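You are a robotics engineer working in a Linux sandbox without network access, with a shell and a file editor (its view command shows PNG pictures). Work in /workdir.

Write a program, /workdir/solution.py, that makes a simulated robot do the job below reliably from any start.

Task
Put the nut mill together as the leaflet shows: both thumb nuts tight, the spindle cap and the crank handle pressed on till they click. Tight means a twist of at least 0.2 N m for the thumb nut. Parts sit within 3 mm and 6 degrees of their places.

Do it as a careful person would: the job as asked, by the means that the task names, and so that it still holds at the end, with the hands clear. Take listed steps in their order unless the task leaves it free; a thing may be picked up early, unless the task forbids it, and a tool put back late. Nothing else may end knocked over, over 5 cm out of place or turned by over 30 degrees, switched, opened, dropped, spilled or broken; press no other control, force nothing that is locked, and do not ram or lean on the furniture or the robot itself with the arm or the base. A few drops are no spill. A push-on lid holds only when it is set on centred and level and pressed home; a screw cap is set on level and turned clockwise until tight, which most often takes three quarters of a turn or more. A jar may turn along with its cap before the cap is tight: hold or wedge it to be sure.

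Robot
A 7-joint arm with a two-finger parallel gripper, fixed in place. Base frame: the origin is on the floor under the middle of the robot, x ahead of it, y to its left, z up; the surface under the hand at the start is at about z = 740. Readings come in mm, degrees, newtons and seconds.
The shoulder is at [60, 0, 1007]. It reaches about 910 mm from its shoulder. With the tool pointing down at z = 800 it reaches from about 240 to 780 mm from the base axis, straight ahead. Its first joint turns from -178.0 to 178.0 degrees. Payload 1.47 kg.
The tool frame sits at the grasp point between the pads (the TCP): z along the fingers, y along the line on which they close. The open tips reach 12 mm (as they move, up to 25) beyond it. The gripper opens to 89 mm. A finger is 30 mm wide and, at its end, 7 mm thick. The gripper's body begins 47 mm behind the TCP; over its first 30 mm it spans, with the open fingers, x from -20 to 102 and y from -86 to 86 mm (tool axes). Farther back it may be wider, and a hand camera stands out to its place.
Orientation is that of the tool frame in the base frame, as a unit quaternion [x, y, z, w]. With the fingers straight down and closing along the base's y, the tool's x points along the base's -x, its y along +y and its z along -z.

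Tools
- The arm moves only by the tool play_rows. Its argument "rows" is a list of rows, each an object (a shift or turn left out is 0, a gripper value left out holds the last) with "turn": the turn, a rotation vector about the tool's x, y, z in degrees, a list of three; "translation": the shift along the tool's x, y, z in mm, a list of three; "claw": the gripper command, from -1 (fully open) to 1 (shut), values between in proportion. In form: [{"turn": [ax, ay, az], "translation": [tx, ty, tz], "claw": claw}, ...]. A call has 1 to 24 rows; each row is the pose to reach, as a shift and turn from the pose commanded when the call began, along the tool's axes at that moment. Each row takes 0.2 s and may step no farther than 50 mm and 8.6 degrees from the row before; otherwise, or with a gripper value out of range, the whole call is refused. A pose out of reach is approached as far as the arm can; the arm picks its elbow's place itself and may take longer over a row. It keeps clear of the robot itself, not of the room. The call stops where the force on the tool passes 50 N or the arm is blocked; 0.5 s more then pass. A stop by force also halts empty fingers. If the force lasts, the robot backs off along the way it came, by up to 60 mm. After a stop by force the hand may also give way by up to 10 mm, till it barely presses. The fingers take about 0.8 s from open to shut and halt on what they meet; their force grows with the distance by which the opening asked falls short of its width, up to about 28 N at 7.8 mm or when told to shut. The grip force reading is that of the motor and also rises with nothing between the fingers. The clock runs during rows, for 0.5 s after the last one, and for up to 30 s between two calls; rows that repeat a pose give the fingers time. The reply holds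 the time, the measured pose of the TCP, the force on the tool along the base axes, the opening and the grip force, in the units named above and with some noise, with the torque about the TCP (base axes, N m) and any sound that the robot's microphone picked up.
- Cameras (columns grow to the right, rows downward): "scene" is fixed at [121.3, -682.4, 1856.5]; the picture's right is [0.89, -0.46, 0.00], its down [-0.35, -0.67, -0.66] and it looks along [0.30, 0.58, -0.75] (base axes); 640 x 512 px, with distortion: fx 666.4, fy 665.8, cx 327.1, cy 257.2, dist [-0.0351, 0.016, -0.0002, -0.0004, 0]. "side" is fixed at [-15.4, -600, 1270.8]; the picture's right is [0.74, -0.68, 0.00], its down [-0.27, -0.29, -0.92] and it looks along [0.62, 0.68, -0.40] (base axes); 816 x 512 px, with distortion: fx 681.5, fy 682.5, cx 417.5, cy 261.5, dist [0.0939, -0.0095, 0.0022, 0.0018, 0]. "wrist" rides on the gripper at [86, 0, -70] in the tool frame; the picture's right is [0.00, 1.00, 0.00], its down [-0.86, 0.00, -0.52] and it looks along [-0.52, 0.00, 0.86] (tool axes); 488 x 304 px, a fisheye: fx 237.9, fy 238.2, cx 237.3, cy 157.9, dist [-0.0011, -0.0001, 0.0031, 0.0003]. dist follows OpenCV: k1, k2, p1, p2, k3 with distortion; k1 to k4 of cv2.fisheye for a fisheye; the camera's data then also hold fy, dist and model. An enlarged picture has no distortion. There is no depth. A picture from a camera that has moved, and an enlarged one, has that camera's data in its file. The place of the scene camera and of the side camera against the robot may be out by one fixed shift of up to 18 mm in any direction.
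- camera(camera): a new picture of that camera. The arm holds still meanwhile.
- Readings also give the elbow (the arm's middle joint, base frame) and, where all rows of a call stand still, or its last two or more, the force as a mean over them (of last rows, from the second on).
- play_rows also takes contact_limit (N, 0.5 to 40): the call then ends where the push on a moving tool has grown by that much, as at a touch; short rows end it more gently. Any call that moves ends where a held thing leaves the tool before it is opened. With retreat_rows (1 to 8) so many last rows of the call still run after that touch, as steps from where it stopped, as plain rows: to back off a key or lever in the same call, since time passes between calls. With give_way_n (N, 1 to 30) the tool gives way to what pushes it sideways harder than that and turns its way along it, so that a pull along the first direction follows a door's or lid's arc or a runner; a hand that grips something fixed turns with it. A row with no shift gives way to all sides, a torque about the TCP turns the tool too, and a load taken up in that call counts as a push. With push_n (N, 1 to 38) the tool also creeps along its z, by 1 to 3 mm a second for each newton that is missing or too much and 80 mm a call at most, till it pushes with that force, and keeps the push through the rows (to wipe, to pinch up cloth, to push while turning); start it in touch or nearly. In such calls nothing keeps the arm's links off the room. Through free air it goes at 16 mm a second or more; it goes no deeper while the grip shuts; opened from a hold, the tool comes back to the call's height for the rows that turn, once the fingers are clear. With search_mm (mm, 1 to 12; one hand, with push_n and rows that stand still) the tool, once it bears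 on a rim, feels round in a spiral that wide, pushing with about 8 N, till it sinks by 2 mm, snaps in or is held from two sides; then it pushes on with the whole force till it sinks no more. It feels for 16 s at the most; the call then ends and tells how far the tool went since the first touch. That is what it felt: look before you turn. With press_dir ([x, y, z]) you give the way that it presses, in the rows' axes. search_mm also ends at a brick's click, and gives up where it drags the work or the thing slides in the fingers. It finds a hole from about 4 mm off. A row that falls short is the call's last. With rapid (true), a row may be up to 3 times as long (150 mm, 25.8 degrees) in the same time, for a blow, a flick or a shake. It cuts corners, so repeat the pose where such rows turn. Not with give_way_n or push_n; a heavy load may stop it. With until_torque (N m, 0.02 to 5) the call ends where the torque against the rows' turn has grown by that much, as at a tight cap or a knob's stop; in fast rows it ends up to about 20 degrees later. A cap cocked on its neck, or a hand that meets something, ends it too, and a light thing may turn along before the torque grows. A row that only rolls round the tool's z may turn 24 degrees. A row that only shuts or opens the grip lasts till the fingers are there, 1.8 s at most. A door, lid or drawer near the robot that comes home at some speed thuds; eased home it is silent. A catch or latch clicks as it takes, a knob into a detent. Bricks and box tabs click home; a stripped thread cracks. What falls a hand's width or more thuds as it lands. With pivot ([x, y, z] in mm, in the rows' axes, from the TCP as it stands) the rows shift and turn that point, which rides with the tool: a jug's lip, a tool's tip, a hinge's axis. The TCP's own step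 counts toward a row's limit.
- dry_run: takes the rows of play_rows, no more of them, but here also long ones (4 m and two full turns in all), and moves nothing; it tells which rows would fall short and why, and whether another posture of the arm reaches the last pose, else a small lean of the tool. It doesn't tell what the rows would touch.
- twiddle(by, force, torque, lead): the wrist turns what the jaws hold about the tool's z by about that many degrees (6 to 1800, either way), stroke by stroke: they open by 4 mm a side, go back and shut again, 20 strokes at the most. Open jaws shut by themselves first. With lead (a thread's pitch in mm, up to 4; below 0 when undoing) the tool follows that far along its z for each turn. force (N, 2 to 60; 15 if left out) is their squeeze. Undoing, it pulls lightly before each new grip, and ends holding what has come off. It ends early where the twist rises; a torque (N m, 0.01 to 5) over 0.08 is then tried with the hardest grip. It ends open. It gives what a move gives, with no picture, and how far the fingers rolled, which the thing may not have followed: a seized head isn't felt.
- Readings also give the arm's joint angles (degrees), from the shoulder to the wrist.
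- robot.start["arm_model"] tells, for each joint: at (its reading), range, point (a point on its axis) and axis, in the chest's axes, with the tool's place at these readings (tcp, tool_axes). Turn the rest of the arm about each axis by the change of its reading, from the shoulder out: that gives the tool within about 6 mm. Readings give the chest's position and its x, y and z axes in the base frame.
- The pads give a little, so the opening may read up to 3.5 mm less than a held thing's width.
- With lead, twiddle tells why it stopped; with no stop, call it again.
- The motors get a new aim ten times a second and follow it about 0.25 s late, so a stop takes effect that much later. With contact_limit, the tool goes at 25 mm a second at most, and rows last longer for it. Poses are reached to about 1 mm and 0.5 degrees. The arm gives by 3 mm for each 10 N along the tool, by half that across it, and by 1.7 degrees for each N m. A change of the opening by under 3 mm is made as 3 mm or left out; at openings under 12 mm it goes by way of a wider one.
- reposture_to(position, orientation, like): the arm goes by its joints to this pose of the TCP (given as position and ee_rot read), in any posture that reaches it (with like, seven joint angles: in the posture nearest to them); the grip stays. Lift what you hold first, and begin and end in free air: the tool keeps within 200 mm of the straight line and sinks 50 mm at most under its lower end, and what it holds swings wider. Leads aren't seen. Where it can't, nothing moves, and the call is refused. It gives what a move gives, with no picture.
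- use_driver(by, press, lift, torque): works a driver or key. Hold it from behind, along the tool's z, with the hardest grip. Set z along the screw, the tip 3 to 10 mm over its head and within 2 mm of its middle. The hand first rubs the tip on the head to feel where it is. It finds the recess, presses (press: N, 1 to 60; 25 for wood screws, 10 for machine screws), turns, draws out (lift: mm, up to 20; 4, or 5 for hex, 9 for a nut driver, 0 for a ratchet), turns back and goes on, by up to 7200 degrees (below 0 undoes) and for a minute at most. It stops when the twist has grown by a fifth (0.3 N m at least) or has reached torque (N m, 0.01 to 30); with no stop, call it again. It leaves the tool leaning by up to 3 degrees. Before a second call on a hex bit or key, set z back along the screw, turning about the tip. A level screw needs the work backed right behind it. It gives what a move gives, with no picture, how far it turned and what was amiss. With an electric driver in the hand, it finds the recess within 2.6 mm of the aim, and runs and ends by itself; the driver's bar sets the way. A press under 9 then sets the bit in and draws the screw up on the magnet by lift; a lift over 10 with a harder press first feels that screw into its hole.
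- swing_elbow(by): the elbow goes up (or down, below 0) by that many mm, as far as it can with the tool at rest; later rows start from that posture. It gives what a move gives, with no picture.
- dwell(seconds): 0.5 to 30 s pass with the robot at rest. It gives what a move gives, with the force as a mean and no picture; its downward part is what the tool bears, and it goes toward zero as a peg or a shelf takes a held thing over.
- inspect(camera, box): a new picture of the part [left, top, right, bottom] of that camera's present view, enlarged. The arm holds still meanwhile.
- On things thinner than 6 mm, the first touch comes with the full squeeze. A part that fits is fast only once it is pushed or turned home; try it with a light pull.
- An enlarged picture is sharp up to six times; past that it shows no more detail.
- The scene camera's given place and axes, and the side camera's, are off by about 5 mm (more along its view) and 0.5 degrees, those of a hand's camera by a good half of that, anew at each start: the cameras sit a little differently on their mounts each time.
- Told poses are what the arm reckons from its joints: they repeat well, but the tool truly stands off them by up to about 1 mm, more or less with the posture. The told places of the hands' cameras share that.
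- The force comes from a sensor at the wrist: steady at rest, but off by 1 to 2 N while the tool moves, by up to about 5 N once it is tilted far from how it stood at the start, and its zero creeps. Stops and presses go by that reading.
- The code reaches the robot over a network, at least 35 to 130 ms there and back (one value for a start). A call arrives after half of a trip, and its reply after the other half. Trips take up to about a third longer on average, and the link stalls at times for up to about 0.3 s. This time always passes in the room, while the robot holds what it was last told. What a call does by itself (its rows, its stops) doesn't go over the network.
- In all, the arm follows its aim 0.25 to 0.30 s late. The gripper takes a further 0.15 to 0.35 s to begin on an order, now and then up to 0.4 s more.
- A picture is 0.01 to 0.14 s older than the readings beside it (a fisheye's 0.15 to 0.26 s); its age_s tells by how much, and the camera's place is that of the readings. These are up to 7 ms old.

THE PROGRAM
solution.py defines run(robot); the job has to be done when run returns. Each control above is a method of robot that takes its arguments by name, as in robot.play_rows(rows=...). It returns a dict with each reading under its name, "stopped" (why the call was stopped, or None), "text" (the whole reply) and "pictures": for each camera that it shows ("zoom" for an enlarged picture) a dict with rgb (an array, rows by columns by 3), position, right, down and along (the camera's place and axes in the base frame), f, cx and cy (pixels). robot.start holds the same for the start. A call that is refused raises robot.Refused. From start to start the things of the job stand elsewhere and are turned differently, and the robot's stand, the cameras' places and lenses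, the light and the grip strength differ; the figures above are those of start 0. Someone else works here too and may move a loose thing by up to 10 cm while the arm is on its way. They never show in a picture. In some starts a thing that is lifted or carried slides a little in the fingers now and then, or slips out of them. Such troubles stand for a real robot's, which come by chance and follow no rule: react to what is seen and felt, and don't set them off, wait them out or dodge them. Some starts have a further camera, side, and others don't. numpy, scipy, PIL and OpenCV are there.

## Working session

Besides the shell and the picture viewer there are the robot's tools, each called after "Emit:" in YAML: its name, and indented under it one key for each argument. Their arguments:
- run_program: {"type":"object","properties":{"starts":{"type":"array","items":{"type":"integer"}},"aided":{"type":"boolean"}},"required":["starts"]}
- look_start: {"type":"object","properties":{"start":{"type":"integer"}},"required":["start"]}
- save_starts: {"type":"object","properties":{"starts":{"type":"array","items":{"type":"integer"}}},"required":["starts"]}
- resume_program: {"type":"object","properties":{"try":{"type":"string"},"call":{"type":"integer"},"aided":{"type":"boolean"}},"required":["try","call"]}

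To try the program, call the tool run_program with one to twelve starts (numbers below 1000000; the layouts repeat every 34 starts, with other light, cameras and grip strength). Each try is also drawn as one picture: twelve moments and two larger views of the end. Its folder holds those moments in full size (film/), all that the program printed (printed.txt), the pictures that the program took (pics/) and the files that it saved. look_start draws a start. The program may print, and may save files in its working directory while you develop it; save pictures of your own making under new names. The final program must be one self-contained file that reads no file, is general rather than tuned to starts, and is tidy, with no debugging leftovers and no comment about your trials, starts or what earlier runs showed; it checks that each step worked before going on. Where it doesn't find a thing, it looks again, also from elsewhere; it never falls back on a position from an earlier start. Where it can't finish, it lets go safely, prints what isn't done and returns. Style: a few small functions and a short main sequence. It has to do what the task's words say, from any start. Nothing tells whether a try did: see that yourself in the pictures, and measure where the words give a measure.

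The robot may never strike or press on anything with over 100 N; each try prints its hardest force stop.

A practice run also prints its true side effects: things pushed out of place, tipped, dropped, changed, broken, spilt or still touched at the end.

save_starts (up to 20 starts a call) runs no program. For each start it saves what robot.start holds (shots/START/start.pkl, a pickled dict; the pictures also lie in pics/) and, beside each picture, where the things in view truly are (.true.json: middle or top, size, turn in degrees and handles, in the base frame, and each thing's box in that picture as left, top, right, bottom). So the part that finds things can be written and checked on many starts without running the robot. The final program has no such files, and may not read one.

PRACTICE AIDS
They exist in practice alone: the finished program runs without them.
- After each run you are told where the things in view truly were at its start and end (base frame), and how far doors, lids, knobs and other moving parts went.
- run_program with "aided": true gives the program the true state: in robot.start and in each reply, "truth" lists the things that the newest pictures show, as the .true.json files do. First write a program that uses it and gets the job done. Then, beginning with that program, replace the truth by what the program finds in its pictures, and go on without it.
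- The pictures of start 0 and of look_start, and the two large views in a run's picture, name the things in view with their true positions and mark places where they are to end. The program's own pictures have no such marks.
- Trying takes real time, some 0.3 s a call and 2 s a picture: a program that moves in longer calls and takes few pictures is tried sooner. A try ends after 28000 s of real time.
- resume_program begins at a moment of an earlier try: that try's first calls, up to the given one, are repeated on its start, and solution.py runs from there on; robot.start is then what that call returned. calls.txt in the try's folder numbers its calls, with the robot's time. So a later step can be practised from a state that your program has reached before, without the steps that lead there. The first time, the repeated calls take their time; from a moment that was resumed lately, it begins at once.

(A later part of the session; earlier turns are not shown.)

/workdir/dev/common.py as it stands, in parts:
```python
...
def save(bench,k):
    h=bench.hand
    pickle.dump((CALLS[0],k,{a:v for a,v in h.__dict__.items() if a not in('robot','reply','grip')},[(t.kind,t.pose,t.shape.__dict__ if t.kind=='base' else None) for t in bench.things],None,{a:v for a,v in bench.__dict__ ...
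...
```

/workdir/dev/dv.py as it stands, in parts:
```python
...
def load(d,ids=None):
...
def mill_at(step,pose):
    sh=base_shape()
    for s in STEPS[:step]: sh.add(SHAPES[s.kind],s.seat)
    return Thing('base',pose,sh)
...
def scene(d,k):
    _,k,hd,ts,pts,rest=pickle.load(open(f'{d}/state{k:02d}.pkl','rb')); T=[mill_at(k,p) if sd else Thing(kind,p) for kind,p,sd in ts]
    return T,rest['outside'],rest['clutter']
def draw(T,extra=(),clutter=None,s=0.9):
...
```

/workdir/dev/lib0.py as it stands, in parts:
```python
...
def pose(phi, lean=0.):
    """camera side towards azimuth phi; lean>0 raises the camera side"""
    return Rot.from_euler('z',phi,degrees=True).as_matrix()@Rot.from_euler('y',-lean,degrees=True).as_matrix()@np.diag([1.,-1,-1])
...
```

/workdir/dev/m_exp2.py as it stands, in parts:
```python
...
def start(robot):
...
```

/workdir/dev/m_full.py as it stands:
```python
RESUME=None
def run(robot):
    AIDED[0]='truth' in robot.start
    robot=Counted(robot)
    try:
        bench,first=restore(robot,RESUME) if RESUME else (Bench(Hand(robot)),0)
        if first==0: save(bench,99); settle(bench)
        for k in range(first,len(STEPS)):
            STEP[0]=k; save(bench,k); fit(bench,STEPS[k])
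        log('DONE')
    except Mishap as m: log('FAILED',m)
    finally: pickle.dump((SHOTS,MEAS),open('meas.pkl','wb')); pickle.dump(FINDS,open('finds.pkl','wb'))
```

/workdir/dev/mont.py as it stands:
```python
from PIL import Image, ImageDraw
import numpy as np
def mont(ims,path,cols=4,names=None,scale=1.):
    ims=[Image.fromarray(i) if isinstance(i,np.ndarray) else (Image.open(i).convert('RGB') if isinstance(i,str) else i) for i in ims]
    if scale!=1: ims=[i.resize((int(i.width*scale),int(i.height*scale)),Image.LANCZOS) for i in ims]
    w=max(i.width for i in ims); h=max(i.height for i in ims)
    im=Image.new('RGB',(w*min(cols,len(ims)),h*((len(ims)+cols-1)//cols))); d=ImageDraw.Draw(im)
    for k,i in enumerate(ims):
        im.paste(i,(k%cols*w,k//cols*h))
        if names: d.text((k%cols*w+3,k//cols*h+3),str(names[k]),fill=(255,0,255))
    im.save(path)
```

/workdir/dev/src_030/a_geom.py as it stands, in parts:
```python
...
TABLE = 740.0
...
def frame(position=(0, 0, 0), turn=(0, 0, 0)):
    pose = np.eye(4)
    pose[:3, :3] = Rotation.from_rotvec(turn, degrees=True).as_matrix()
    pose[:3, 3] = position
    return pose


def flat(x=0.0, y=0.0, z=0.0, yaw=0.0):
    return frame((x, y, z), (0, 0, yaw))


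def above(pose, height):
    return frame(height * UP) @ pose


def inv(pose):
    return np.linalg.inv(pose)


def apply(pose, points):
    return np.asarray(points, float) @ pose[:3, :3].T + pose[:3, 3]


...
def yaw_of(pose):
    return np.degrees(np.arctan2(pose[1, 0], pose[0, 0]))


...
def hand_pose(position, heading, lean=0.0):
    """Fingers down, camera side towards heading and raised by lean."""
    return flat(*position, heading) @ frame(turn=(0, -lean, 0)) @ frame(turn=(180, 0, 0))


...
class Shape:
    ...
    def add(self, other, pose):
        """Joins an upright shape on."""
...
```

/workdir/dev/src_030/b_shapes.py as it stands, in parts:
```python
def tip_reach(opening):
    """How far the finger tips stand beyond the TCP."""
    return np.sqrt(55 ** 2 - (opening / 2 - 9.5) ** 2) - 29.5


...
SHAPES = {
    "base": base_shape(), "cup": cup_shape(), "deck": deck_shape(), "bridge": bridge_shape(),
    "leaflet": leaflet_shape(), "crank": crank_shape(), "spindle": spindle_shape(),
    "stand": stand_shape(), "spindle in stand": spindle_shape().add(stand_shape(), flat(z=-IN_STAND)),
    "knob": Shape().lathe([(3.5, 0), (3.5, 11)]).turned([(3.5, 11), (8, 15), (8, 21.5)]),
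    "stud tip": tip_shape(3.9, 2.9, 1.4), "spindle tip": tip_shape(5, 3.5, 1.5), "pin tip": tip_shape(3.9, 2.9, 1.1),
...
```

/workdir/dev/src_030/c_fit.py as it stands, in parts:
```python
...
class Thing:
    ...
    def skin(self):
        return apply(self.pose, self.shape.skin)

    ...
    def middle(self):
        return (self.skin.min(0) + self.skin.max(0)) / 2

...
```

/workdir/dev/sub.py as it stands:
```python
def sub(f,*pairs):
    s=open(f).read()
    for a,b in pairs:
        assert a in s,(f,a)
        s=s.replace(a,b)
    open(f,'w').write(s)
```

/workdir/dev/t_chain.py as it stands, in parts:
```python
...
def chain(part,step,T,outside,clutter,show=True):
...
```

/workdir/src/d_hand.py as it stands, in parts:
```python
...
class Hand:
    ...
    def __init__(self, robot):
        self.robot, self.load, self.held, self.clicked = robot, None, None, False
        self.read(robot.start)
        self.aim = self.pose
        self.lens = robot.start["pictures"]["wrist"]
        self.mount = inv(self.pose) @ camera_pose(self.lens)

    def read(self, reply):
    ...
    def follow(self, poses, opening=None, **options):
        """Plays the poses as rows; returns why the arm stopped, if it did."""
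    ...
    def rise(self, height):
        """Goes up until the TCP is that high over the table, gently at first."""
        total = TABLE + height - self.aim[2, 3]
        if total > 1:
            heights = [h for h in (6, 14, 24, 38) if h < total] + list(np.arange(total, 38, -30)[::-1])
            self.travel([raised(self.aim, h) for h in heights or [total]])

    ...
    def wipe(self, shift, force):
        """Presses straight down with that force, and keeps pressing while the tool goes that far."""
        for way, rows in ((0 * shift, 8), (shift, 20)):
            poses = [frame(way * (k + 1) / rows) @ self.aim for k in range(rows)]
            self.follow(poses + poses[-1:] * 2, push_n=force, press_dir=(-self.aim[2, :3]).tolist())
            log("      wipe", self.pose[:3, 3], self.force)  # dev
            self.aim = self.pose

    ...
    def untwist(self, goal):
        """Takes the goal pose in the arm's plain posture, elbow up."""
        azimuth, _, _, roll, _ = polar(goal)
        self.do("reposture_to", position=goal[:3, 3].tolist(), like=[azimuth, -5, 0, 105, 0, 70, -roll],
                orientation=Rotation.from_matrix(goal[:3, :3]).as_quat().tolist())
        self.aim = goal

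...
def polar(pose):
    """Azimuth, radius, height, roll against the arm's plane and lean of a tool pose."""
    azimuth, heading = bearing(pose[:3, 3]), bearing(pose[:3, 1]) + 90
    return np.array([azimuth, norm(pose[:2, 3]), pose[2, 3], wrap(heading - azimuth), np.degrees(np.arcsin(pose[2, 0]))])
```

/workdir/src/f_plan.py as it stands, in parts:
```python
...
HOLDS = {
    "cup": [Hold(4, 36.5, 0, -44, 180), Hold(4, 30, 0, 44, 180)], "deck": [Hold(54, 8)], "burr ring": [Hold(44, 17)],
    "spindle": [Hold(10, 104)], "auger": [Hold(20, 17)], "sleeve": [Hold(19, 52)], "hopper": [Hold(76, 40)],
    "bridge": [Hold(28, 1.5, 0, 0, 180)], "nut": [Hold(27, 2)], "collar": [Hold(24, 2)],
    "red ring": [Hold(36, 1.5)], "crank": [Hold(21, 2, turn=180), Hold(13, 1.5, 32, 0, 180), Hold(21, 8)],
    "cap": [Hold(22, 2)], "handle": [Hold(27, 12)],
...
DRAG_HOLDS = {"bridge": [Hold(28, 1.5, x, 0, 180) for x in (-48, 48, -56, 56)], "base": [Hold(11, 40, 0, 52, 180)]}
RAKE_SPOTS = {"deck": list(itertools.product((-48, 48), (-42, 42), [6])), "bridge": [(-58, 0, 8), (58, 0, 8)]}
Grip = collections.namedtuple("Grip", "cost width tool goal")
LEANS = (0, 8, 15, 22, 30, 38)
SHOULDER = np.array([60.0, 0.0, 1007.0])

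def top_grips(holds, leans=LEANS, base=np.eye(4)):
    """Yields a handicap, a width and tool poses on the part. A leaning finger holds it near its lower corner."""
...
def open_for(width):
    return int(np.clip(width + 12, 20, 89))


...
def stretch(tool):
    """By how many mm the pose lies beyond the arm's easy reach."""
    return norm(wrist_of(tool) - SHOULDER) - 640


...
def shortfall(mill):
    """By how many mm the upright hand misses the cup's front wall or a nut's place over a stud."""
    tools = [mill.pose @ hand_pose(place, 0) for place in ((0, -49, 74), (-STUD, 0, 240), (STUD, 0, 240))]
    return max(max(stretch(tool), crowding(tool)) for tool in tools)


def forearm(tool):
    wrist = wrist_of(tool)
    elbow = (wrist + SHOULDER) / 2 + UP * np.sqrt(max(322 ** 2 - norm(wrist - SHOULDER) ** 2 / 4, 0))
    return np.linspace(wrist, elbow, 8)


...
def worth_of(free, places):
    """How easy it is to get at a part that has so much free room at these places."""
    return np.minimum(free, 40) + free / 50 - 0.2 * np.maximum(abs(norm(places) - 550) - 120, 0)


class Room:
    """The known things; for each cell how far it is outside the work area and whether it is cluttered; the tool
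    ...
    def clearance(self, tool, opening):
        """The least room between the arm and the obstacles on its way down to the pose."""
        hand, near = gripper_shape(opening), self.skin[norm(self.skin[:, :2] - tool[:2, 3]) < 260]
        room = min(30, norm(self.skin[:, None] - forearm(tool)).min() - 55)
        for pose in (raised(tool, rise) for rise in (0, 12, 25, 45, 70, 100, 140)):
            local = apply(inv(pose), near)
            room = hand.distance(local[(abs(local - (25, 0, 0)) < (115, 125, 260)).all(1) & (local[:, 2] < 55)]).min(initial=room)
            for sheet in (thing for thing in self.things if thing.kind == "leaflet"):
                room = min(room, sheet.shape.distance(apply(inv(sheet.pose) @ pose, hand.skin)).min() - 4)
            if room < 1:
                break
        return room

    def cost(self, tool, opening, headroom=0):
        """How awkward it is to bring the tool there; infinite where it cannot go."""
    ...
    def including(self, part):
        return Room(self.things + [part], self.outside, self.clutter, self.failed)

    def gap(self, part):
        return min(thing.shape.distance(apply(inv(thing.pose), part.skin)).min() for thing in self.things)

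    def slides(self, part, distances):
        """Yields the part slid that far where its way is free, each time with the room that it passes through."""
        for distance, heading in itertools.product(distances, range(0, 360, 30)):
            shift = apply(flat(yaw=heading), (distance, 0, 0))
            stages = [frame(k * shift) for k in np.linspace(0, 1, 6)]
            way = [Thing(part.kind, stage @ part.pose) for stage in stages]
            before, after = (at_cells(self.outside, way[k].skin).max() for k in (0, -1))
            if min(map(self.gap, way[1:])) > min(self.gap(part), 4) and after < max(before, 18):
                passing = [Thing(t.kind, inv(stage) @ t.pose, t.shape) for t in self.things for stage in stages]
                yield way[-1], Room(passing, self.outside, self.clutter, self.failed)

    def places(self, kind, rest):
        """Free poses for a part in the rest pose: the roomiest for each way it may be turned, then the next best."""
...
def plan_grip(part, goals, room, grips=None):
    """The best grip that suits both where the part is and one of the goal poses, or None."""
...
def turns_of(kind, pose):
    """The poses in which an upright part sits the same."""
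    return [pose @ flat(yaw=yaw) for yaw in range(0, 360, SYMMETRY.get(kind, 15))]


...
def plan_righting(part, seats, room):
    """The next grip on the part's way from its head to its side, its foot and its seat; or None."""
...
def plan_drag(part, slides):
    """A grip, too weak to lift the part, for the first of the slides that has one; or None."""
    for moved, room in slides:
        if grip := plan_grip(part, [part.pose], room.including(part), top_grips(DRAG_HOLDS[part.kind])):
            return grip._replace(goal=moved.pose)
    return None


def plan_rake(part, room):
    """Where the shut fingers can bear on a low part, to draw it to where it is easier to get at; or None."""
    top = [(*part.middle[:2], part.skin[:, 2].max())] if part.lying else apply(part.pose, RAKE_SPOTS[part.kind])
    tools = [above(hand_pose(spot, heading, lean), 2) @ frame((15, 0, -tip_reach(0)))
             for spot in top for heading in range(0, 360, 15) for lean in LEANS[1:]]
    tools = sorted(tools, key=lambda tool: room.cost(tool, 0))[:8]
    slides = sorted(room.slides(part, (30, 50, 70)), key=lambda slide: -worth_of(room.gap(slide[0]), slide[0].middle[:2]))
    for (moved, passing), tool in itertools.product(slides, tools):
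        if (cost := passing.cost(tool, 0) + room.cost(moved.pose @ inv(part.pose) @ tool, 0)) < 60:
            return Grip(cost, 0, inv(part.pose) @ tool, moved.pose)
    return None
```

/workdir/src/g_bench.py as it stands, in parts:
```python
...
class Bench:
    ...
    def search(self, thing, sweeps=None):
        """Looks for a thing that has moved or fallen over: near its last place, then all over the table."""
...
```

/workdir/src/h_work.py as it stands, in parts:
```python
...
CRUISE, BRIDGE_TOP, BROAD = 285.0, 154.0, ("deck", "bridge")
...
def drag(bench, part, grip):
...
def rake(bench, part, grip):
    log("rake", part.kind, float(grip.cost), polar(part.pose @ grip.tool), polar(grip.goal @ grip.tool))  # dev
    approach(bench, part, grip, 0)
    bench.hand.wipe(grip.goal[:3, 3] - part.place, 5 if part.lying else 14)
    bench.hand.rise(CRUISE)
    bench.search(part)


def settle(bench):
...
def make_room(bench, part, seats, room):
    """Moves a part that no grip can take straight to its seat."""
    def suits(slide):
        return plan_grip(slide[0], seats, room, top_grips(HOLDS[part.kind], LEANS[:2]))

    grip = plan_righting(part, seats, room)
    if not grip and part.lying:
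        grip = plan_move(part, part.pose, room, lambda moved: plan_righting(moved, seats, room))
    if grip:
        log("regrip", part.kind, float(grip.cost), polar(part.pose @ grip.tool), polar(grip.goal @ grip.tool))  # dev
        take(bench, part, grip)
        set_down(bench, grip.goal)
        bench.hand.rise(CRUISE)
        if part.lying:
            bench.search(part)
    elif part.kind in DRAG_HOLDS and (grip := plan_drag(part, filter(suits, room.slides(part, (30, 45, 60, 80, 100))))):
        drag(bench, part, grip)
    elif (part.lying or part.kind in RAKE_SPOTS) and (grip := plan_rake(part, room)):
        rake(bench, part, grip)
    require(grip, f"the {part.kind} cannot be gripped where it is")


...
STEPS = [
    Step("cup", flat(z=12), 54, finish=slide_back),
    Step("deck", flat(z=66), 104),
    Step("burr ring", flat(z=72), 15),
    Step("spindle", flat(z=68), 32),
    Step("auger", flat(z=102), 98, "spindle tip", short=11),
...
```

```bash
cd /workdir && grep -v "find \|there?" runs/034_start65/log.txt | cut -c1-260 | sed -n 1,100p
```

```text
[60] base ways [0.58 0.42]
[60] leaflet 0.57 [912.17 -24.29 740.  ] -136.50
[60] knob [-0.02  0.37]
[60] mount [ 88.98   3.79 -74.13] [-24.14 -24.41  87.57]
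[60] === step 99 t 72.10
[60] drag base 8.63 [  4.32 739.05 805.35  40.82   0.  ] [  4.62 691.2  805.35  40.52   0.  ]
[62]    see base 0.67 0.86 d [-0.96 -0.14  0.  ] turn [-0.   -0.    0.08] err [-0.7 -0.2  0. ] t0
[62]    see base 0.67 0.86 d [-0.97 -0.15  0.  ] turn [-0.   -0.    0.08] err [-0.7 -0.2  0. ] t0
[64]    see base 0.63 0.85 d [0.16 0.09 0.  ] turn [-0.   -0.    0.07] err [-0.5 -0.2  0. ] t0
[68]       feel False left [ 0.56 -0.46  0.55] f [ 0.06 -0.18  0.07] 23.10
[69]    see base 0.65 0.80 d [-0.39  0.04 -0.  ] turn [-0.   -0.    0.02] err [-0.8 -0.5  0. ] t0
[70]    grasped 11.90 [-0.32  0.04  0.06]
[72]       feel False left [ 4.08 -1.86  0.3 ] f [ 9.11 -0.99 -0.07] 11.90
[76]    see base 0.63 0.85 d [ 0.59 -0.54  0.  ] turn [-0.   -0.   -0.15] err [-0.3 -0.1 -0. ] t0
[76]    see base 0.64 0.85 d [ 0.59 -0.55  0.  ] turn [-0.   -0.   -0.15] err [-0.3 -0.  -0. ] t0
[76] === step 0 t 132.70
[76] regrip cup 8.70 [ 12.25 795.99 798.02 -50.88  15.  ] [-18.36 621.45 798.02 -11.64  15.  ]
[78]    see cup 0.76 0.72 d [ 0.44 -0.25  0.12] turn [-0.   -0.    0.29] err [ 0.9  0.6 -0. ] t0
[78]    see cup 0.76 0.73 d [ 0.43 -0.25  0.12] turn [-0.   -0.    0.29] err [ 0.9  0.6 -0. ] t0
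[80]    see cup 0.75 0.66 d [-0.39  0.51 -0.11] turn [ 0.    0.   -0.11] err [ 0.3  0.5 -0. ] t0
[83]       feel False left [-0.15  0.12  0.08] f [ 0.04 -0.37 -0.31] 19.60
[84]    see cup 0.76 0.75 d [-0.16  0.65 -0.04] turn [-0.    0.   -0.18] err [-0.2  0.1 -0. ] t0
[85]    grasped 4.90 [ 0.14 -0.33 -0.32]
[88]    see cup 0.69 0.78 d [-0.08  0.26  0.38] turn [-0.19 -0.08 -0.06] err [-0.7  0.5 -0.3] t0
[88]    see cup 0.69 0.72 d [-0.2   0.21  0.67] turn [-0.05 -0.15 -0.09] err [-0.7  0.5 -0.6] t0
[90]    see cup 0.70 0.77 d [ 0.11  0.13 -0.36] turn [-0.35 -0.05  0.01] err [-0.2  0.5  0.4] t0
[90]    see cup 0.70 0.63 d [-0.29  0.02  0.79] turn [ 0.1  -0.01  0.08] err [-0.2  0.6 -0.8] t0
[92]       feel False left [ 0.07 -0.01 -0.32] f [ 0.01 -0.52 -0.96] 4.90
[94]       feel False left [ 0.37 -0.31  1.28] f [ 0.13 -0.98  1.33] 4.90
[96] plan cup 2.97 [-10.69 645.2  801.49 -19.31   0.  ] [ 11.52 636.37 813.49  32.67  -0.  ]
[98]    see cup 0.72 0.61 d [-0.89 -1.64  0.01] turn [-0.  0. -0.] err [-0.4  1.6  0. ] t0
[98]    see cup 0.72 0.53 d [-0.74 -1.79  0.01] turn [-0.   0.  -0.4] err [-0.2  1.7 -0. ] t0
[100]    see cup 0.09 0.18 d [-5.73 -1.09 -0.01] turn [-0.   -0.   -0.57] err [26.1 45.4  0. ] t0
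[100] MISHAP the cup has moved False hand at [163.18 133.89  98.3 ]
[115] knob [0.27 0.01]
[115] plan cup 2.21 [-14.72 623.77 801.49 -14.28   0.  ] [ 11.52 636.37 813.49  32.67  -0.  ]
[117]    see cup 0.74 0.54 d [-1.16 -0.07  0.  ] turn [-0.  0. -1.] err [-0.5  1.2  0. ] t0
[117]    see cup 0.75 0.55 d [-1.11 -0.25  0.  ] turn [-0.    0.   -1.14] err [-0.4  1.3  0. ] t0
[119]    see cup 0.67 0.64 d [ 0.87 -0.26 -0.  ] turn [ 0.   -0.   -0.19] err [0.4 0.9 0. ] t0
[122]       feel False left [-0.09  0.05 -0.09] f [-0.14 -0.08 -0.29] 19.90
[123]    see cup 0.63 0.69 d [ 0.27 -0.28 -0.  ] turn [ 0.   -0.   -0.04] err [0.7 1.  0. ] t0
[124]    grasped 4.90 [-0.12 -0.07 -0.29]
[127]    see cup 0.70 0.75 d [-0.65 -0.42 -0.26] turn [-0.09 -0.23 -0.6 ] err [-1.5  1.2  0.7] t0
[127]    see cup 0.70 0.68 d [-0.55 -0.7   0.96] turn [-0.38  0.13 -0.8 ] err [-1.6  1.5 -0.5] t0
[128]    see base 0.68 0.89 d [ 0.02  0.59 -0.  ] turn [-0.   -0.   -0.11] err [ 0.1 -0.5 -0. ] t0
[128]    see base 0.68 0.89 d [ 0.01  0.6  -0.  ] turn [-0.   -0.   -0.11] err [ 0.1 -0.5 -0. ] t0
[130]    see base 0.66 0.86 d [-0.07 -0.34 -0.  ] turn [-0.   -0.   -0.18] err [-0.2 -0.3 -0. ] t0
[130]    see base 0.66 0.86 d [-0.07 -0.34 -0.  ] turn [-0.   -0.   -0.18] err [-0.2 -0.3 -0. ] t0
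[131]    see cup 0.70 0.76 d [-0.07 -0.09  0.  ] turn [-0.02 -0.17  0.08] err [-1.4  1.2  0.6] t0
[131]    see cup 0.71 0.71 d [ 0.08 -0.36  1.33] turn [-0.36  0.21 -0.04] err [-1.5  1.5 -0.7] t0
[134]       feel False left [0.37 0.54 0.35] f [-0.45 -0.06 -0.98] 4.90
[136]       feel False left [0.07 0.54 0.45] f [-0.5  -0.5  -0.94] 4.90
[138]       feel False left [0.07 0.54 1.85] f [-1.32 -0.38  2.92] 4.90
[138]    lowered to 0.37
[141]       feel False left [-0.53  0.38 -0.09] f [-0.03  0.09 -0.58] 19.90
[142]    cup home 4.90 [-1.09  0.63 -0.18]
[145]    see cup 0.85 0.83 d [ 2.09 -1.49  0.09] turn [ 0.02 -0.1   0.09] err [-0.3  2.2 -0.1] t0
[145]    see cup 0.60 0.56 d [ 0.01 -0.11 -6.  ] turn [ 0.1  -0.06 -0.51] err [-0.9 -0.3  6. ] t0
[146] SEAT cup 0.85 [-2.08 -1.49 -0.09] 0.10 TRUE [-0.5  0.4 12. ] tilt 0 yaw 0.0
[147] === step 1 t 242.50
[147] rake deck 3.15 [  9.06 861.36 776.68 -39.06  38.  ] [ 12.18 808.21 776.68 -42.18  38.  ]
[149]    see deck 0.82 0.72 d [ 0.69 -0.04  0.54] turn [0.   0.   0.07] err [0.1 0.4 0. ] t0
[149]    see deck 0.82 0.72 d [ 0.69 -0.05  0.54] turn [0.   0.   0.07] err [0.1 0.4 0. ] t0
[151]    see deck 0.77 0.79 d [-0.17  0.48 -0.13] turn [ 0.    0.   -0.01] err [-0.4  0.1 -0. ] t0
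[154]       feel False left [ 0.23 -0.41  0.22] f [ 0.53 -1.15 -0.38] 0.00
[155]    see deck 0.76 0.81 d [0.05 0.48 0.04] turn [0.   0.   0.03] err [-0.5 -0.4 -0. ] t0
[156]       wipe [852.5 135.6 773.8] [-4.3  -2.46 11.3 ]
[157]       wipe [796.7 170.1 774. ] [ 5.87 -2.31 14.01]
[158] MISHAP the arm does not get there False hand at [-154.46   38.89  268.9 ]
[173] rake deck 17.42 [ 12.05 820.12 775.71   2.95  15.  ] [ 14.5  783.71 775.71   0.5   15.  ]
[175]    see deck 0.82 0.75 d [-0.13 -0.47 -0.03] turn [0.   0.   0.09] err [-1.2  0.4 -0. ] t0
[175]    see deck 0.82 0.74 d [-0.13 -0.46 -0.03] turn [0.  0.  0.1] err [-1.2  0.4 -0. ] t0
[177]    see deck 0.76 0.74 d [0.34 0.26 0.09] turn [0.  0.  0.1] err [-0.8  0.3 -0. ] t0
[180]       feel False left [0.3  0.14 0.59] f [-0.31 -0.49 -0.37] 0.00
[181]    see deck 0.76 0.78 d [0.13 0.1  0.03] turn [ 0.    0.   -0.04] err [-0.7  0.2 -0. ] t0
[182]       wipe [804.7 171.7 773.2] [-4.59 -1.25 11.62]
[183]       wipe [766.7 195.1 773.1] [ 5.71 -0.8  13.16]
[184] MISHAP the arm does not get there False hand at [-150.01   -1.05  269.2 ]
[199] rake deck 1.36 [ 17.44 862.77 776.87  -2.44  30.  ] [ 18.06 834.19 776.87  -3.06  30.  ]
[201]    see deck 0.79 0.76 d [ 0.9  -0.41  0.52] turn [ 0.   -0.   -0.44] err [-0.1  0.7 -0. ] t0
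[201]    see deck 0.79 0.76 d [ 0.9  -0.42  0.52] turn [ 0.   -0.   -0.45] err [-0.1  0.7 -0. ] t0
[203]    see deck 0.75 0.88 d [-0.21  0.43 -0.12] turn [ 0.   -0.   -0.06] err [-0.2  0.2 -0. ] t0
[206]       feel False left [-0.02  0.05 -0.17] f [-0.03 -0.8  -0.69] 0.00
[207]    see deck 0.75 0.86 d [ 0.01 -0.37  0.01] turn [ 0.  -0.  -0.1] err [-0.3  0.6 -0. ] t0
[208]       wipe [827.8 259.9 774.2] [-4.68 -2.45 11.07]
[209]       wipe [801.9 259.1 774.1] [ 5.96 -0.52 13.36]
[210] MISHAP the arm does not get there False hand at [-221.19  -21.65  266.  ]
[225] rake deck 9.49 [ 18.01 837.57 776.87  -3.01  30.  ] [ 16.52 857.93 776.87  -1.52  30.  ]
[227]    see deck 0.78 0.70 d [-0.54  0.34 -0.31] turn [ 0.   -0.   -0.33] err [-0.5  0.5 -0. ] t0
[227]    see deck 0.78 0.69 d [-0.53  0.35 -0.3 ] turn [ 0.   -0.   -0.32] err [-0.5  0.5 -0. ] t0
[229]    see deck 0.75 0.85 d [0.6  0.25 0.34] turn [ 0.   -0.   -0.03] err [ 0.2  0.4 -0. ] t0
[232]       feel False left [-0.26 -0.68 -0.27] f [ 0.15 -0.45 -0.61] 0.00
[233]    see deck 0.73 0.86 d [-0.15 -0.31 -0.09] turn [ 0.   -0.   -0.02] err [-0.   0.7 -0. ] t0
[234]       wipe [799.6 258.7 774.3] [-4.98 -2.27 11.24]
[235]       wipe [825.7 245.9 774.3] [-3.88  0.28 14.03]
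[236] MISHAP the arm does not get there False hand at [-226.02    5.34  268.5 ]
[251] rake deck 7.96 [ 13.63 785.37 774.52   1.37   8.  ] [ 15.18 763.93 774.52  -0.18   8.  ]
[253]    see deck 0.83 0.76 d [ 1.01 -0.53  0.14] turn [-0.    0.    0.28] err [-0.1  0.8 -0. ] t0
[253]    see deck 0.83 0.76 d [ 1.01 -0.52  0.14] turn [-0.    0.    0.28] err [-0.1  0.8 -0. ] t0
[255]    see deck 0.79 0.80 d [0.38 0.7  0.06] turn [ 0.   -0.    0.08] err [ 0.4  0.2 -0. ] t0
```

```bash
cd /workdir && grep "rake\|wipe\|feel True\|>" runs/034_start65/log.txt | cut -c1-200 | tail -34; cat > dev/t_x.py <<'EOF'
from dv import *
T,o,c=scene('runs/034_start65',1)
deck=next(t for t in T if t.kind=='deck')
ex=[Thing('deck',flat(809,191,740,-131)),Thing('deck',flat(775,203,740,-137))]
Image.fromarray(draw(T,ex,c,s=1.0)[150:850]).save('/tmp/a.png')
EOF
python3 dev/t_x.py
```

```text
[434]       > ['hardest press of base, trunk or arm so far: 57 N'] [ 0.03  0.12 -1.06] 0.00
[436]       > ['hardest press of base, trunk or arm so far: 57 N'] [-0.34  0.39 -0.91] 0.00
[437]       > ['hardest press of base, trunk or arm so far: 57 N'] [-0.3  0.4 -0.5] 0.00
[438]       > ['hardest press of base, trunk or arm so far: 57 N'] [-0.12  0.3  -0.54] 0.00
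[440]       > ['hardest press of base, trunk or arm so far: 57 N'] [-5.07 -1.09 11.86] 0.00
[440]       wipe [764.9 185.1 771.9] [-5.07 -1.09 11.86]
[441]       > ['hardest press of base, trunk or arm so far: 57 N'] [ 4.03 -0.54 12.92] 0.00
[441]       wipe [743.4 200.8 772.2] [ 4.03 -0.54 12.92]
[442]       > ['hardest press of base, trunk or arm so far: 57 N'] [-0.57  0.02 -0.54] 0.00
[443]       > ['hardest press of base, trunk or arm so far: 57 N'] [-0.21  0.16 -0.58] 19.90
[444]       > ['hardest press of base, trunk or arm so far: 57 N'] [-0.54  0.16 -0.82] 19.90
[445]       > ['hardest press of base, trunk or arm so far: 57 N'] [-0.54 -0.07 -0.55] 19.90
[446]       > ['hardest press of base, trunk or arm so far: 57 N'] [-0.35 -0.33 -0.91] 19.90
[449]       > ['hardest press of base, trunk or arm so far: 57 N'] [ 0.45 -0.18 -0.6 ] 19.90
[452]       > ['hardest press of base, trunk or arm so far: 57 N'] [ 0.01  0.1  -0.64] 19.90
[455]       > ['hardest press of base, trunk or arm so far: 57 N'] [-0.57 -0.06 -0.55] 19.90
[457] rake deck 10.97 [ 15.89 756.44 776.68 -75.89  38.  ] [ 13.71 764.31 776.68 -73.71  38.  ]
[458]       > ['hardest press of base, trunk or arm so far: 57 N'] [ 0.09 -0.79 -0.61] 0.00
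[460]       > ['hardest press of base, trunk or arm so far: 57 N'] [ 0.41 -0.63 -1.1 ] 0.00
[462]       > ['hardest press of base, trunk or arm so far: 57 N'] [ 0.09 -0.56 -1.03] 0.00
[463]       > ['hardest press of base, trunk or arm so far: 57 N'] [ 0.2 -0.6 -0.7] 0.00
[464]       > ['hardest press of base, trunk or arm so far: 57 N'] [ 0.18 -0.59 -0.75] 0.00
[466]       > ['hardest press of base, trunk or arm so far: 57 N'] [-3.64 -1.78 11.77] 0.00
[466]       wipe [729.7 207.5 774. ] [-3.64 -1.78 11.77]
[467]       > ['hardest press of base, trunk or arm so far: 57 N'] [-3.71  3.43 13.  ] 0.00
[467]       wipe [745.6 187.6 773.8] [-3.71  3.43 13.  ]
[468]       > ['hardest press of base, trunk or arm so far: 57 N'] [-0.15 -0.58 -0.53] 0.00
[469]       > ['hardest press of base, trunk or arm so far: 57 N'] [ 0.06 -0.57 -0.86] 19.90
[470]       > ['hardest press of base, trunk or arm so far: 57 N'] [-0.01 -0.41 -0.87] 19.90
[471]       > ['hardest press of base, trunk or arm so far: 57 N'] [-0.17 -0.34 -0.75] 19.90
[472]       > ['hardest press of base, trunk or arm so far: 57 N'] [-0.3   0.22 -0.66] 19.90
[475]       > ['hardest press of base, trunk or arm so far: 57 N'] [ 0.79 -0.06 -0.44] 19.90
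[478]       > ['hardest press of base, trunk or arm so far: 57 N'] [-0.3   0.54 -0.7 ] 19.90
[481]       > ['hardest press of base, trunk or arm so far: 57 N'] [-0.81 -0.34 -1.15] 19.90
```

View /tmp/a.png

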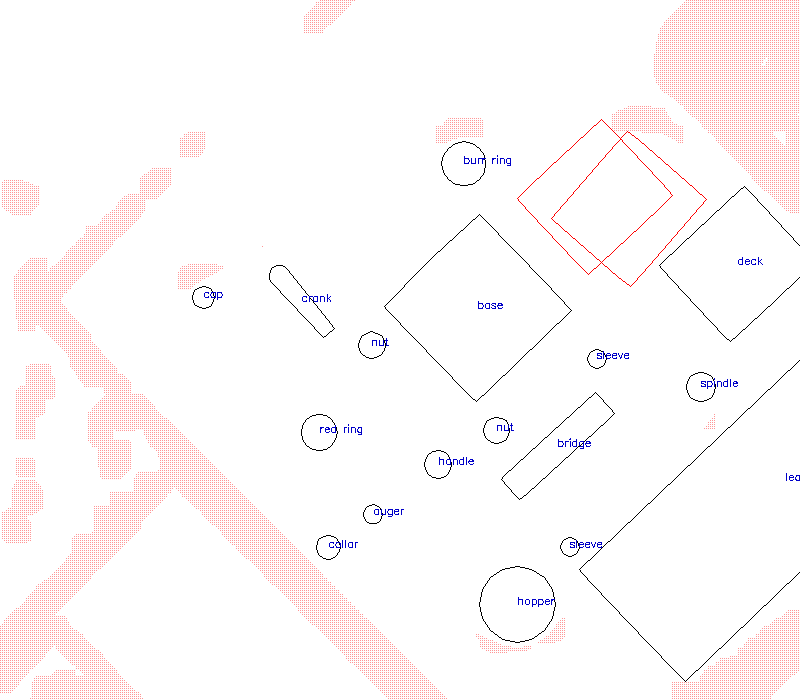

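View /workdir/runs/034_start65/film.png

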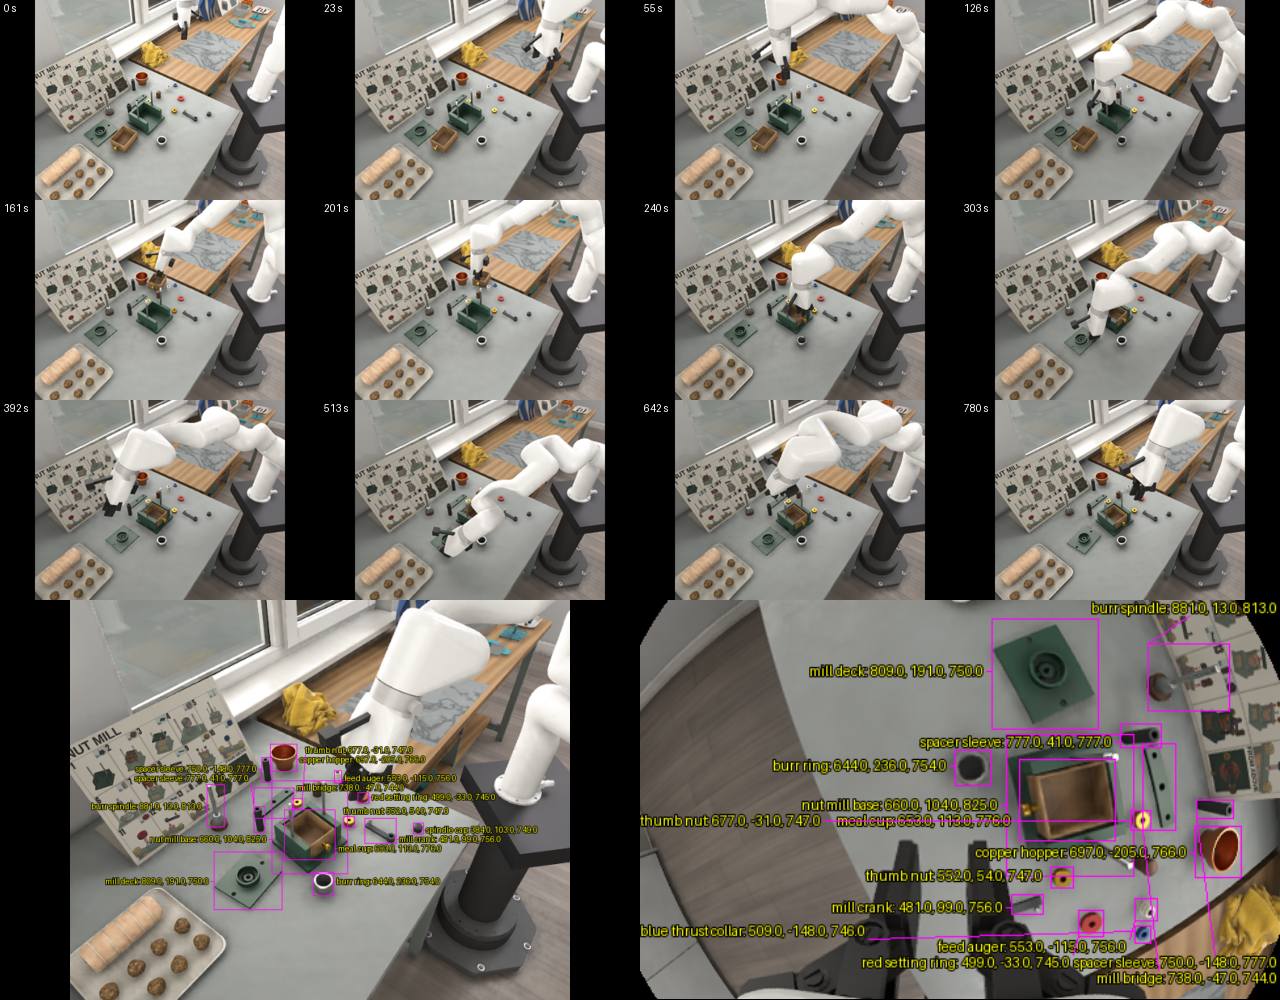

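```bash
cd /workdir && grep -n "hardest press" runs/*/log.txt | awk -F: '{print $1, $4}' | awk '{print $1,$2}' | uniq | head; grep -m1 -B12 "hardest press" runs/034_start65/log.txt | cut -c1-200;  grep -m4  "hardest press" runs/034_start65/log.txt | cut -c1-200; cat > dev/t_x.py <<'EOF'
from dv import *
T,o,c=scene('runs/034_start65',1)
deck=next(t for t in T if t.kind=='deck'); T.remove(deck); mill=T[0]
room=Room(T,o,c,(),140); seats=turns_of('deck',mill.pose@flat(z=66))
for p in (flat(857,170,740,-137),flat(809,191,740,-131),flat(830,200,740,-131),flat(775,203,740,-137)):
    deck.pose=p; print(p[:2,3])
    for h,w,tools in top_grips(HOLDS['deck']):
        cs=[room.cost(p@t,open_for(w)) for t in tools]; k=np.argmin(cs)
        print('  ',round(h),'n ok',np.isfinite(cs).sum(),round(min(cs),1),'stretch',round(min(stretch(p@t) for t in tools)), 'goal',[round(min(room.cost(s@t,open_for(w),140) for s in seats),1) for t,cc in zip(tools,cs) if np.isfinite(cc)])
    g=plan_righting(deck,seats,room); print('  move',g and g.goal[:3,3])
    print('  rounds',[len(r) for r in room.places('deck',flat(z=TABLE))])
EOF
python3 dev/t_x.py
```

```text
runs/034_start65/log.txt 57
[329]    there? spindle 4 0.59
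[329]    there? sleeve 3 0.83
[329]    there? sleeve 4 0.81
[329]    there? handle 1 0.74
[329] find deck | 0.78 0.00 [789. 203.] up | 0.51 0.00 [784. 198.] up | 0.44 0.00 [784. 210.] up
[329] rake deck 8.57 [ 18.4  843.48 776.87  26.6   30.  ] [ 16.92 863.69 776.87  28.08  30.  ]
[331]    see deck 0.77 0.80 d [ 0.14 -0.39  0.08] turn [0.   0.   0.31] err [-1.2  0.4 -0. ] t0
[331]    see deck 0.77 0.79 d [ 0.15 -0.4   0.08] turn [0.   0.   0.32] err [-1.2  0.4 -0. ] t0
[333]    see deck 0.80 0.92 d [0.14 1.09 0.08] turn [0.   0.   0.09] err [-0.3 -0.3 -0. ] t0
[336]       feel False left [ 0.19 -0.22  0.23] f [-0.21  0.19 -0.11] 0.00
[337]    see deck 0.79 0.93 d [-0.16 -0.14 -0.09] turn [ 0.    0.   -0.02] err [-0.5 -0.3 -0. ] t0
[338]       wipe [803.6 266.8 774.5] [-4.97 -1.35 11.6 ]
[339]       > ['the forearm leant on something, up to 57 N', 'hardest press of base, trunk or arm so far: 57 N', 'stopped in row 17: the arm was blocked (forearm on something outside); the commanded p
[339]       > ['the forearm leant on something, up to 57 N', 'hardest press of base, trunk or arm so far: 57 N', 'stopped in row 17: the arm was blocked (forearm on something outside); the commanded p
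[340]       > ['the forearm leant on something, up to 12 N', 'hardest press of base, trunk or arm so far: 57 N'] [-0.36  0.34 -0.36] 0.00
[341]       > ['hardest press of base, trunk or arm so far: 57 N'] [-0.41 -0.03 -0.18] 0.00
[342]       > ['hardest press of base, trunk or arm so far: 57 N'] [-0.48 -0.35 -0.56] 0.00
[857. 170.]
   0 n ok 0 inf stretch 99 goal []
   2 n ok 0 inf stretch 66 goal []
   4 n ok 0 inf stretch 38 goal []
   6 n ok 0 inf stretch 13 goal []
   8 n ok 1 2.8 stretch -15 goal [inf]
   10 n ok 1 1.3 stretch -38 goal [inf]
  move None
  rounds [12, 12, 10, 8, 0, 0, 0, 0]
[809. 191.]
   0 n ok 0 inf stretch 57 goal []
   2 n ok 0 inf stretch 24 goal []
   4 n ok 3 1.8 stretch -4 goal [inf, inf, inf]
   6 n ok 6 0.8 stretch -29 goal [inf, inf, inf, inf, inf, inf]
   8 n ok 7 0.9 stretch -57 goal [inf, inf, inf, inf, inf, inf, inf]
   10 n ok 5 1.0 stretch -79 goal [inf, inf, inf, inf, inf]
  move None
  rounds [12, 12, 10, 8, 0, 0, 0, 0]
[830. 200.]
   0 n ok 0 inf stretch 80 goal []
   2 n ok 0 inf stretch 46 goal []
   4 n ok 0 inf stretch 19 goal []
   6 n ok 3 1.8 stretch -7 goal [inf, inf, inf]
   8 n ok 6 0.8 stretch -34 goal [inf, inf, inf, inf, inf, inf]
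   10 n ok 2 0.8 stretch -57 goal [inf, inf]
  move None
  rounds [12, 12, 10, 8, 0, 0, 0, 0]
[775. 203.]
   0 n ok 0 inf stretch 27 goal []
   2 n ok 5 1.6 stretch -6 goal [inf, inf, np.float64(6.3), np.float64(19.1), inf]
   4 n ok 8 0.9 stretch -33 goal [inf, inf, inf, inf, inf, inf, inf, inf]
   6 n ok 9 0.9 stretch -59 goal [inf, inf, inf, inf, inf, inf, inf, inf, inf]
   8 n ok 6 1.1 stretch -87 goal [inf, inf, inf, inf, inf, inf]
   10 n ok 6 1.1 stretch -109 goal [inf, inf, inf, inf, inf, inf]
  move None
  rounds [12, 12, 10, 8, 0, 0, 0, 0]
```

```bash
cd /workdir && cat > dev/t_edit.py <<'EOF'
from sub import sub
s=open('src/f_plan.py').read()
i=s.index('def plan_rake(')
s=s[:i]+'''def plan_rake(part, slides, room):
    """Like plan_drag, for shut fingers that bear on a low part from above."""
    top = [(*part.middle[:2], part.skin[:, 2].max())] if part.lying else apply(part.pose, RAKE_SPOTS.get(part.kind, np.zeros((0, 3))))
    tools = [above(hand_pose(spot, heading, lean), 2) @ frame((15, 0, -tip_reach(0)))
             for spot in top for heading in range(0, 360, 15) for lean in LEANS[1:]]
    tools = sorted(tools, key=lambda tool: room.cost(tool, 0) + polar(tool)[4] / 8)[:8]
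    for moved, passing in slides if tools else ():
        for tool in tools:
            if (cost := passing.cost(tool, 0) + room.cost(moved.pose @ inv(part.pose) @ tool, 0)) < 30:
                return Grip(cost, 0, inv(part.pose) @ tool, moved.pose)
    return None


def plan_slide(part, seats, room):
    """A grip that slides the part to where it can be taken, or else to where it is easier to get at; or None."""
    def worth(thing):
        return worth_of(room.gap(thing), thing.middle[:2])

    def suits(slide):
        return not part.lying and plan_grip(slide[0], seats, room, top_grips(HOLDS[part.kind], LEANS[:2]))

    slides = sorted(room.slides(part, range(25, 101, 15)), key=lambda slide: -worth(slide[0]))
    better = [slide for slide in slides if worth(slide[0]) > worth(part) + 2]
    return (part.kind in DRAG_HOLDS and plan_drag(part, filter(suits, slides))
            or plan_rake(part, itertools.chain(filter(suits, slides), better), room))


'''
open('src/f_plan.py','w').write(s)
sub('src/f_plan.py',('itertools.product(distances, range(0, 360, 30))','itertools.product(distances, range(0, 360, 15))'),
 ('forearm(tool)).min() - 55)','forearm(tool)).min() - FOREARM)'),
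 ('SHOULDER = np.array([60.0, 0.0, 1007.0])','SHOULDER, FOREARM = np.array([60.0, 0.0, 1007.0]), 70'))
sub('src/d_hand.py',
('''"""Presses straight down with that force, and keeps pressing while the tool goes that far."""''','''"""Presses straight down with that force, keeps pressing while the tool goes that far, and lifts off."""'''),
('''  # dev
            self.aim = self.pose
''','''  # dev
        self.follow([above(self.aim, 40)] * 4)
        self.aim = self.pose
'''))
sub('src/h_work.py',
('''    bench.hand.rise(CRUISE)
    bench.search(part)
''','''    bench.hand.rise(CRUISE)
    bench.hand.untwist(bench.hand.aim)
    bench.search(part)
'''),
('''    def suits(slide):
        return plan_grip(slide[0], seats, room, top_grips(HOLDS[part.kind], LEANS[:2]))

''',''),
('''    elif part.kind in DRAG_HOLDS and (grip := plan_drag(part, filter(suits, room.slides(part, (30, 45, 60, 80, 100))))):
        drag(bench, part, grip)
    elif (part.lying or part.kind in RAKE_SPOTS) and (grip := plan_rake(part, room)):
        rake(bench, part, grip)
''','''    elif grip := plan_slide(part, seats, room):
        (drag if grip.width else rake)(bench, part, grip)
'''))
EOF
python3 dev/t_edit.py
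cat > dev/t_all.py <<'EOF'
# plans every step of every layout offline
from dv import *
import time,re,os
def layout_dirs():
    D={}
    for d in sorted(glob.glob('runs/0[2-9]*_start*')):
        for k in (99,0):
            if os.path.exists(f'{d}/state{k:02d}.pkl') and int(d[5:8])>=22:
                try:
                    T,o,c=scene(d,k); D[int(re.search(r'start(\d+)',d).group(1))%34]=(d,k); break
                except Exception as e: pass
    return D
def plan_all(d,k):
    T,o,c=scene(d,k if k==0 else 0) if k==0 else scene99(d)
    mill=T[0]; out=[]
    for t in T:
        if t.kind=='spindle': t.shape=SHAPES['spindle in stand']
    if shortfall(mill)>-5:
        sl=[s for s in Room(T[1:],o,c).slides(mill,(24,36,48)) if shortfall(s[0])<shortfall(mill)-8]
        g=plan_drag(mill,sorted(sl,key=lambda s:shortfall(s[0])))
        out.append('settle %.0f %s'%(shortfall(mill),g and round(g.cost)))
        if g: mill.pose=flat(*(0.15*mill.place+0.85*g.goal[:3,3]),yaw_of(mill.pose))
    for step in STEPS:
        part=next(t for t in T if t.kind==step.kind); T.remove(part); note=''
        for r in range(5):
            room=Room(T,o,c,(),step.entry+36-step.short)
            seat=flat(0,-5,12) if step.kind=='cup' else step.seat
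            seats=turns_of(step.kind,mill.pose@seat@flat(z=step.short))
            g=plan_grip(part,seats,room,top_grips(HOLDS["nut"], (0,)) if step.kind == "nut" else None)
            if g: break
            g=plan_righting(part,seats,room); how='M'
            if not g: g=plan_slide(part,seats,room); how='D' if g and g.width else 'R'
            if not g: note+='XXXX'; break
            note+='%s%.0f '%(how,g.cost); part.pose=g.goal
        if note or g.cost>14: out.append('%s:%s%s'%(step.kind,note,g and round(g.cost)))
        if step.kind=='spindle': T.append(Thing('stand',above(part.pose,-7)))
        mill.shape.add(SHAPES[step.kind],step.seat)
    return out
def scene99(d):
    _,k,hd,ts,pts,rest=pickle.load(open(f'{d}/state99.pkl','rb'))
    return [mill_at(0,p) if sd else Thing(kind,p) for kind,p,sd in ts],rest['outside'],rest['clutter']
if __name__=='__main__':
    D=layout_dirs(); part=int(sys.argv[1]); print(sorted(set(range(34))-set(D)))
    for n in sorted(D)[part::2]:
        t0=time.time(); print(n,*plan_all(*D[n]),'%.0fs'%(time.time()-t0),sep=' | ',flush=True)
EOF
sed -i 's#^for f in sorted(glob.glob(./workdir/src.*#&#' dev/dv.py
(OMP_NUM_THREADS=1 python3 dev/t_all.py 0 > /tmp/a0.txt 2>&1 &  OMP_NUM_THREADS=1 python3 dev/t_all.py 1 > /tmp/a1.txt 2>&1; wait); cat /tmp/a0.txt /tmp/a1.txt
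```

```text
[]
0 | 11s
2 | bridge:D18 9 | 13s
4 | 10s
6 | 9s
8 | deck:M8 4 | 13s
10 | 9s
12 | deck:M5 4 | 15s
14 | deck:M6 4 | burr ring:16 | 12s
16 | bridge:D18 4 | 14s
18 | 9s
20 | bridge:27 | 10s
22 | settle 37 8 | 12s
24 | 10s
26 | 11s
28 | deck:M6 4 | 15s
30 | bridge:14 | 11s
32 | 11s
[]
1 | deck:M6 4 | 13s
3 | 12s
5 | 9s
7 | 10s
9 | deck:M5 4 | 15s
11 | deck:M5 4 | 14s
13 | 11s
15 | bridge:D35 10 | 13s
17 | deck:M7 5 | 14s
19 | 11s
21 | bridge:D15 8 | 15s
23 | 9s
25 | 10s
27 | 11s
29 | 10s
31 | settle 10 9 | cup:M8 3 | deck:R25 R6 10 | 23s
33 | 11s
```

```bash
cd /workdir && cat > dev/t_edit.py <<'EOF'
from sub import sub
sub('src/f_plan.py',
('''    """A grip, too weak to lift the part, for the first of the slides that has one; or None."""
    for moved, room in slides:
        if grip := plan_grip(part, [part.pose], room.including(part), top_grips(DRAG_HOLDS[part.kind])):
            return grip._replace(goal=moved.pose)
    return None
''','''    """A grip, too weak to lift the part, for one of the slides, if possible an early one; or None."""
    best = None
    for rank, (moved, room) in enumerate(slides):
        if best and best.cost < 8 + rank / 3:
            break
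        grip = plan_grip(part, [part.pose], room.including(part), top_grips(DRAG_HOLDS[part.kind]))
        if grip and (not best or grip.cost + rank / 3 < best.cost):
            best = grip._replace(cost=grip.cost + rank / 3, goal=moved.pose)
    return best
'''))
EOF
python3 dev/t_edit.py
cat > dev/t_x.py <<'EOF'
from t_all import *
import dv
D=layout_dirs()
for F in (70,55):
  dv.FOREARM=F
  for n in (2,15,16,20,21,30,22,31):
    t0=time.time(); print(F,n,*plan_all(*D[n]),'%.0fs'%(time.time()-t0),sep=' | ',flush=True)
EOF
python3 dev/t_x.py
```

```text
70 | 2 | bridge:D18 9 | 60s
70 | 15 | bridge:D26 10 | 87s
70 | 16 | bridge:D18 4 | 46s
70 | 20 | bridge:27 | 10s
70 | 21 | bridge:D15 8 | 78s
70 | 30 | bridge:14 | 10s
70 | 22 | settle 37 8 | 12s
70 | 31 | settle 10 9 | cup:M8 3 | deck:R25 R6 10 | 23s
55 | 2 | bridge:D18 9 | 56s
55 | 15 | bridge:D26 10 | 86s
55 | 16 | bridge:D18 4 | 43s
55 | 20 | bridge:27 | 10s
Still running in the background as job /tmp/bash_jobs.1000/1c1c7be73c7a (pid 12932).
```

```bash
cd /workdir && kill -- -$(cat /tmp/bash_jobs.1000/1c1c7be73c7a/pid) 2>/dev/null; sed -i 's#best.cost < 8 + rank / 3:#best.cost < 12 + rank / 2:#' src/f_plan.py; bash dev/build.sh dev/common.py dev/m_full.py && bash dev/lint.sh && cp -r src dev/src_035
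```

```text
undefined: set()
```

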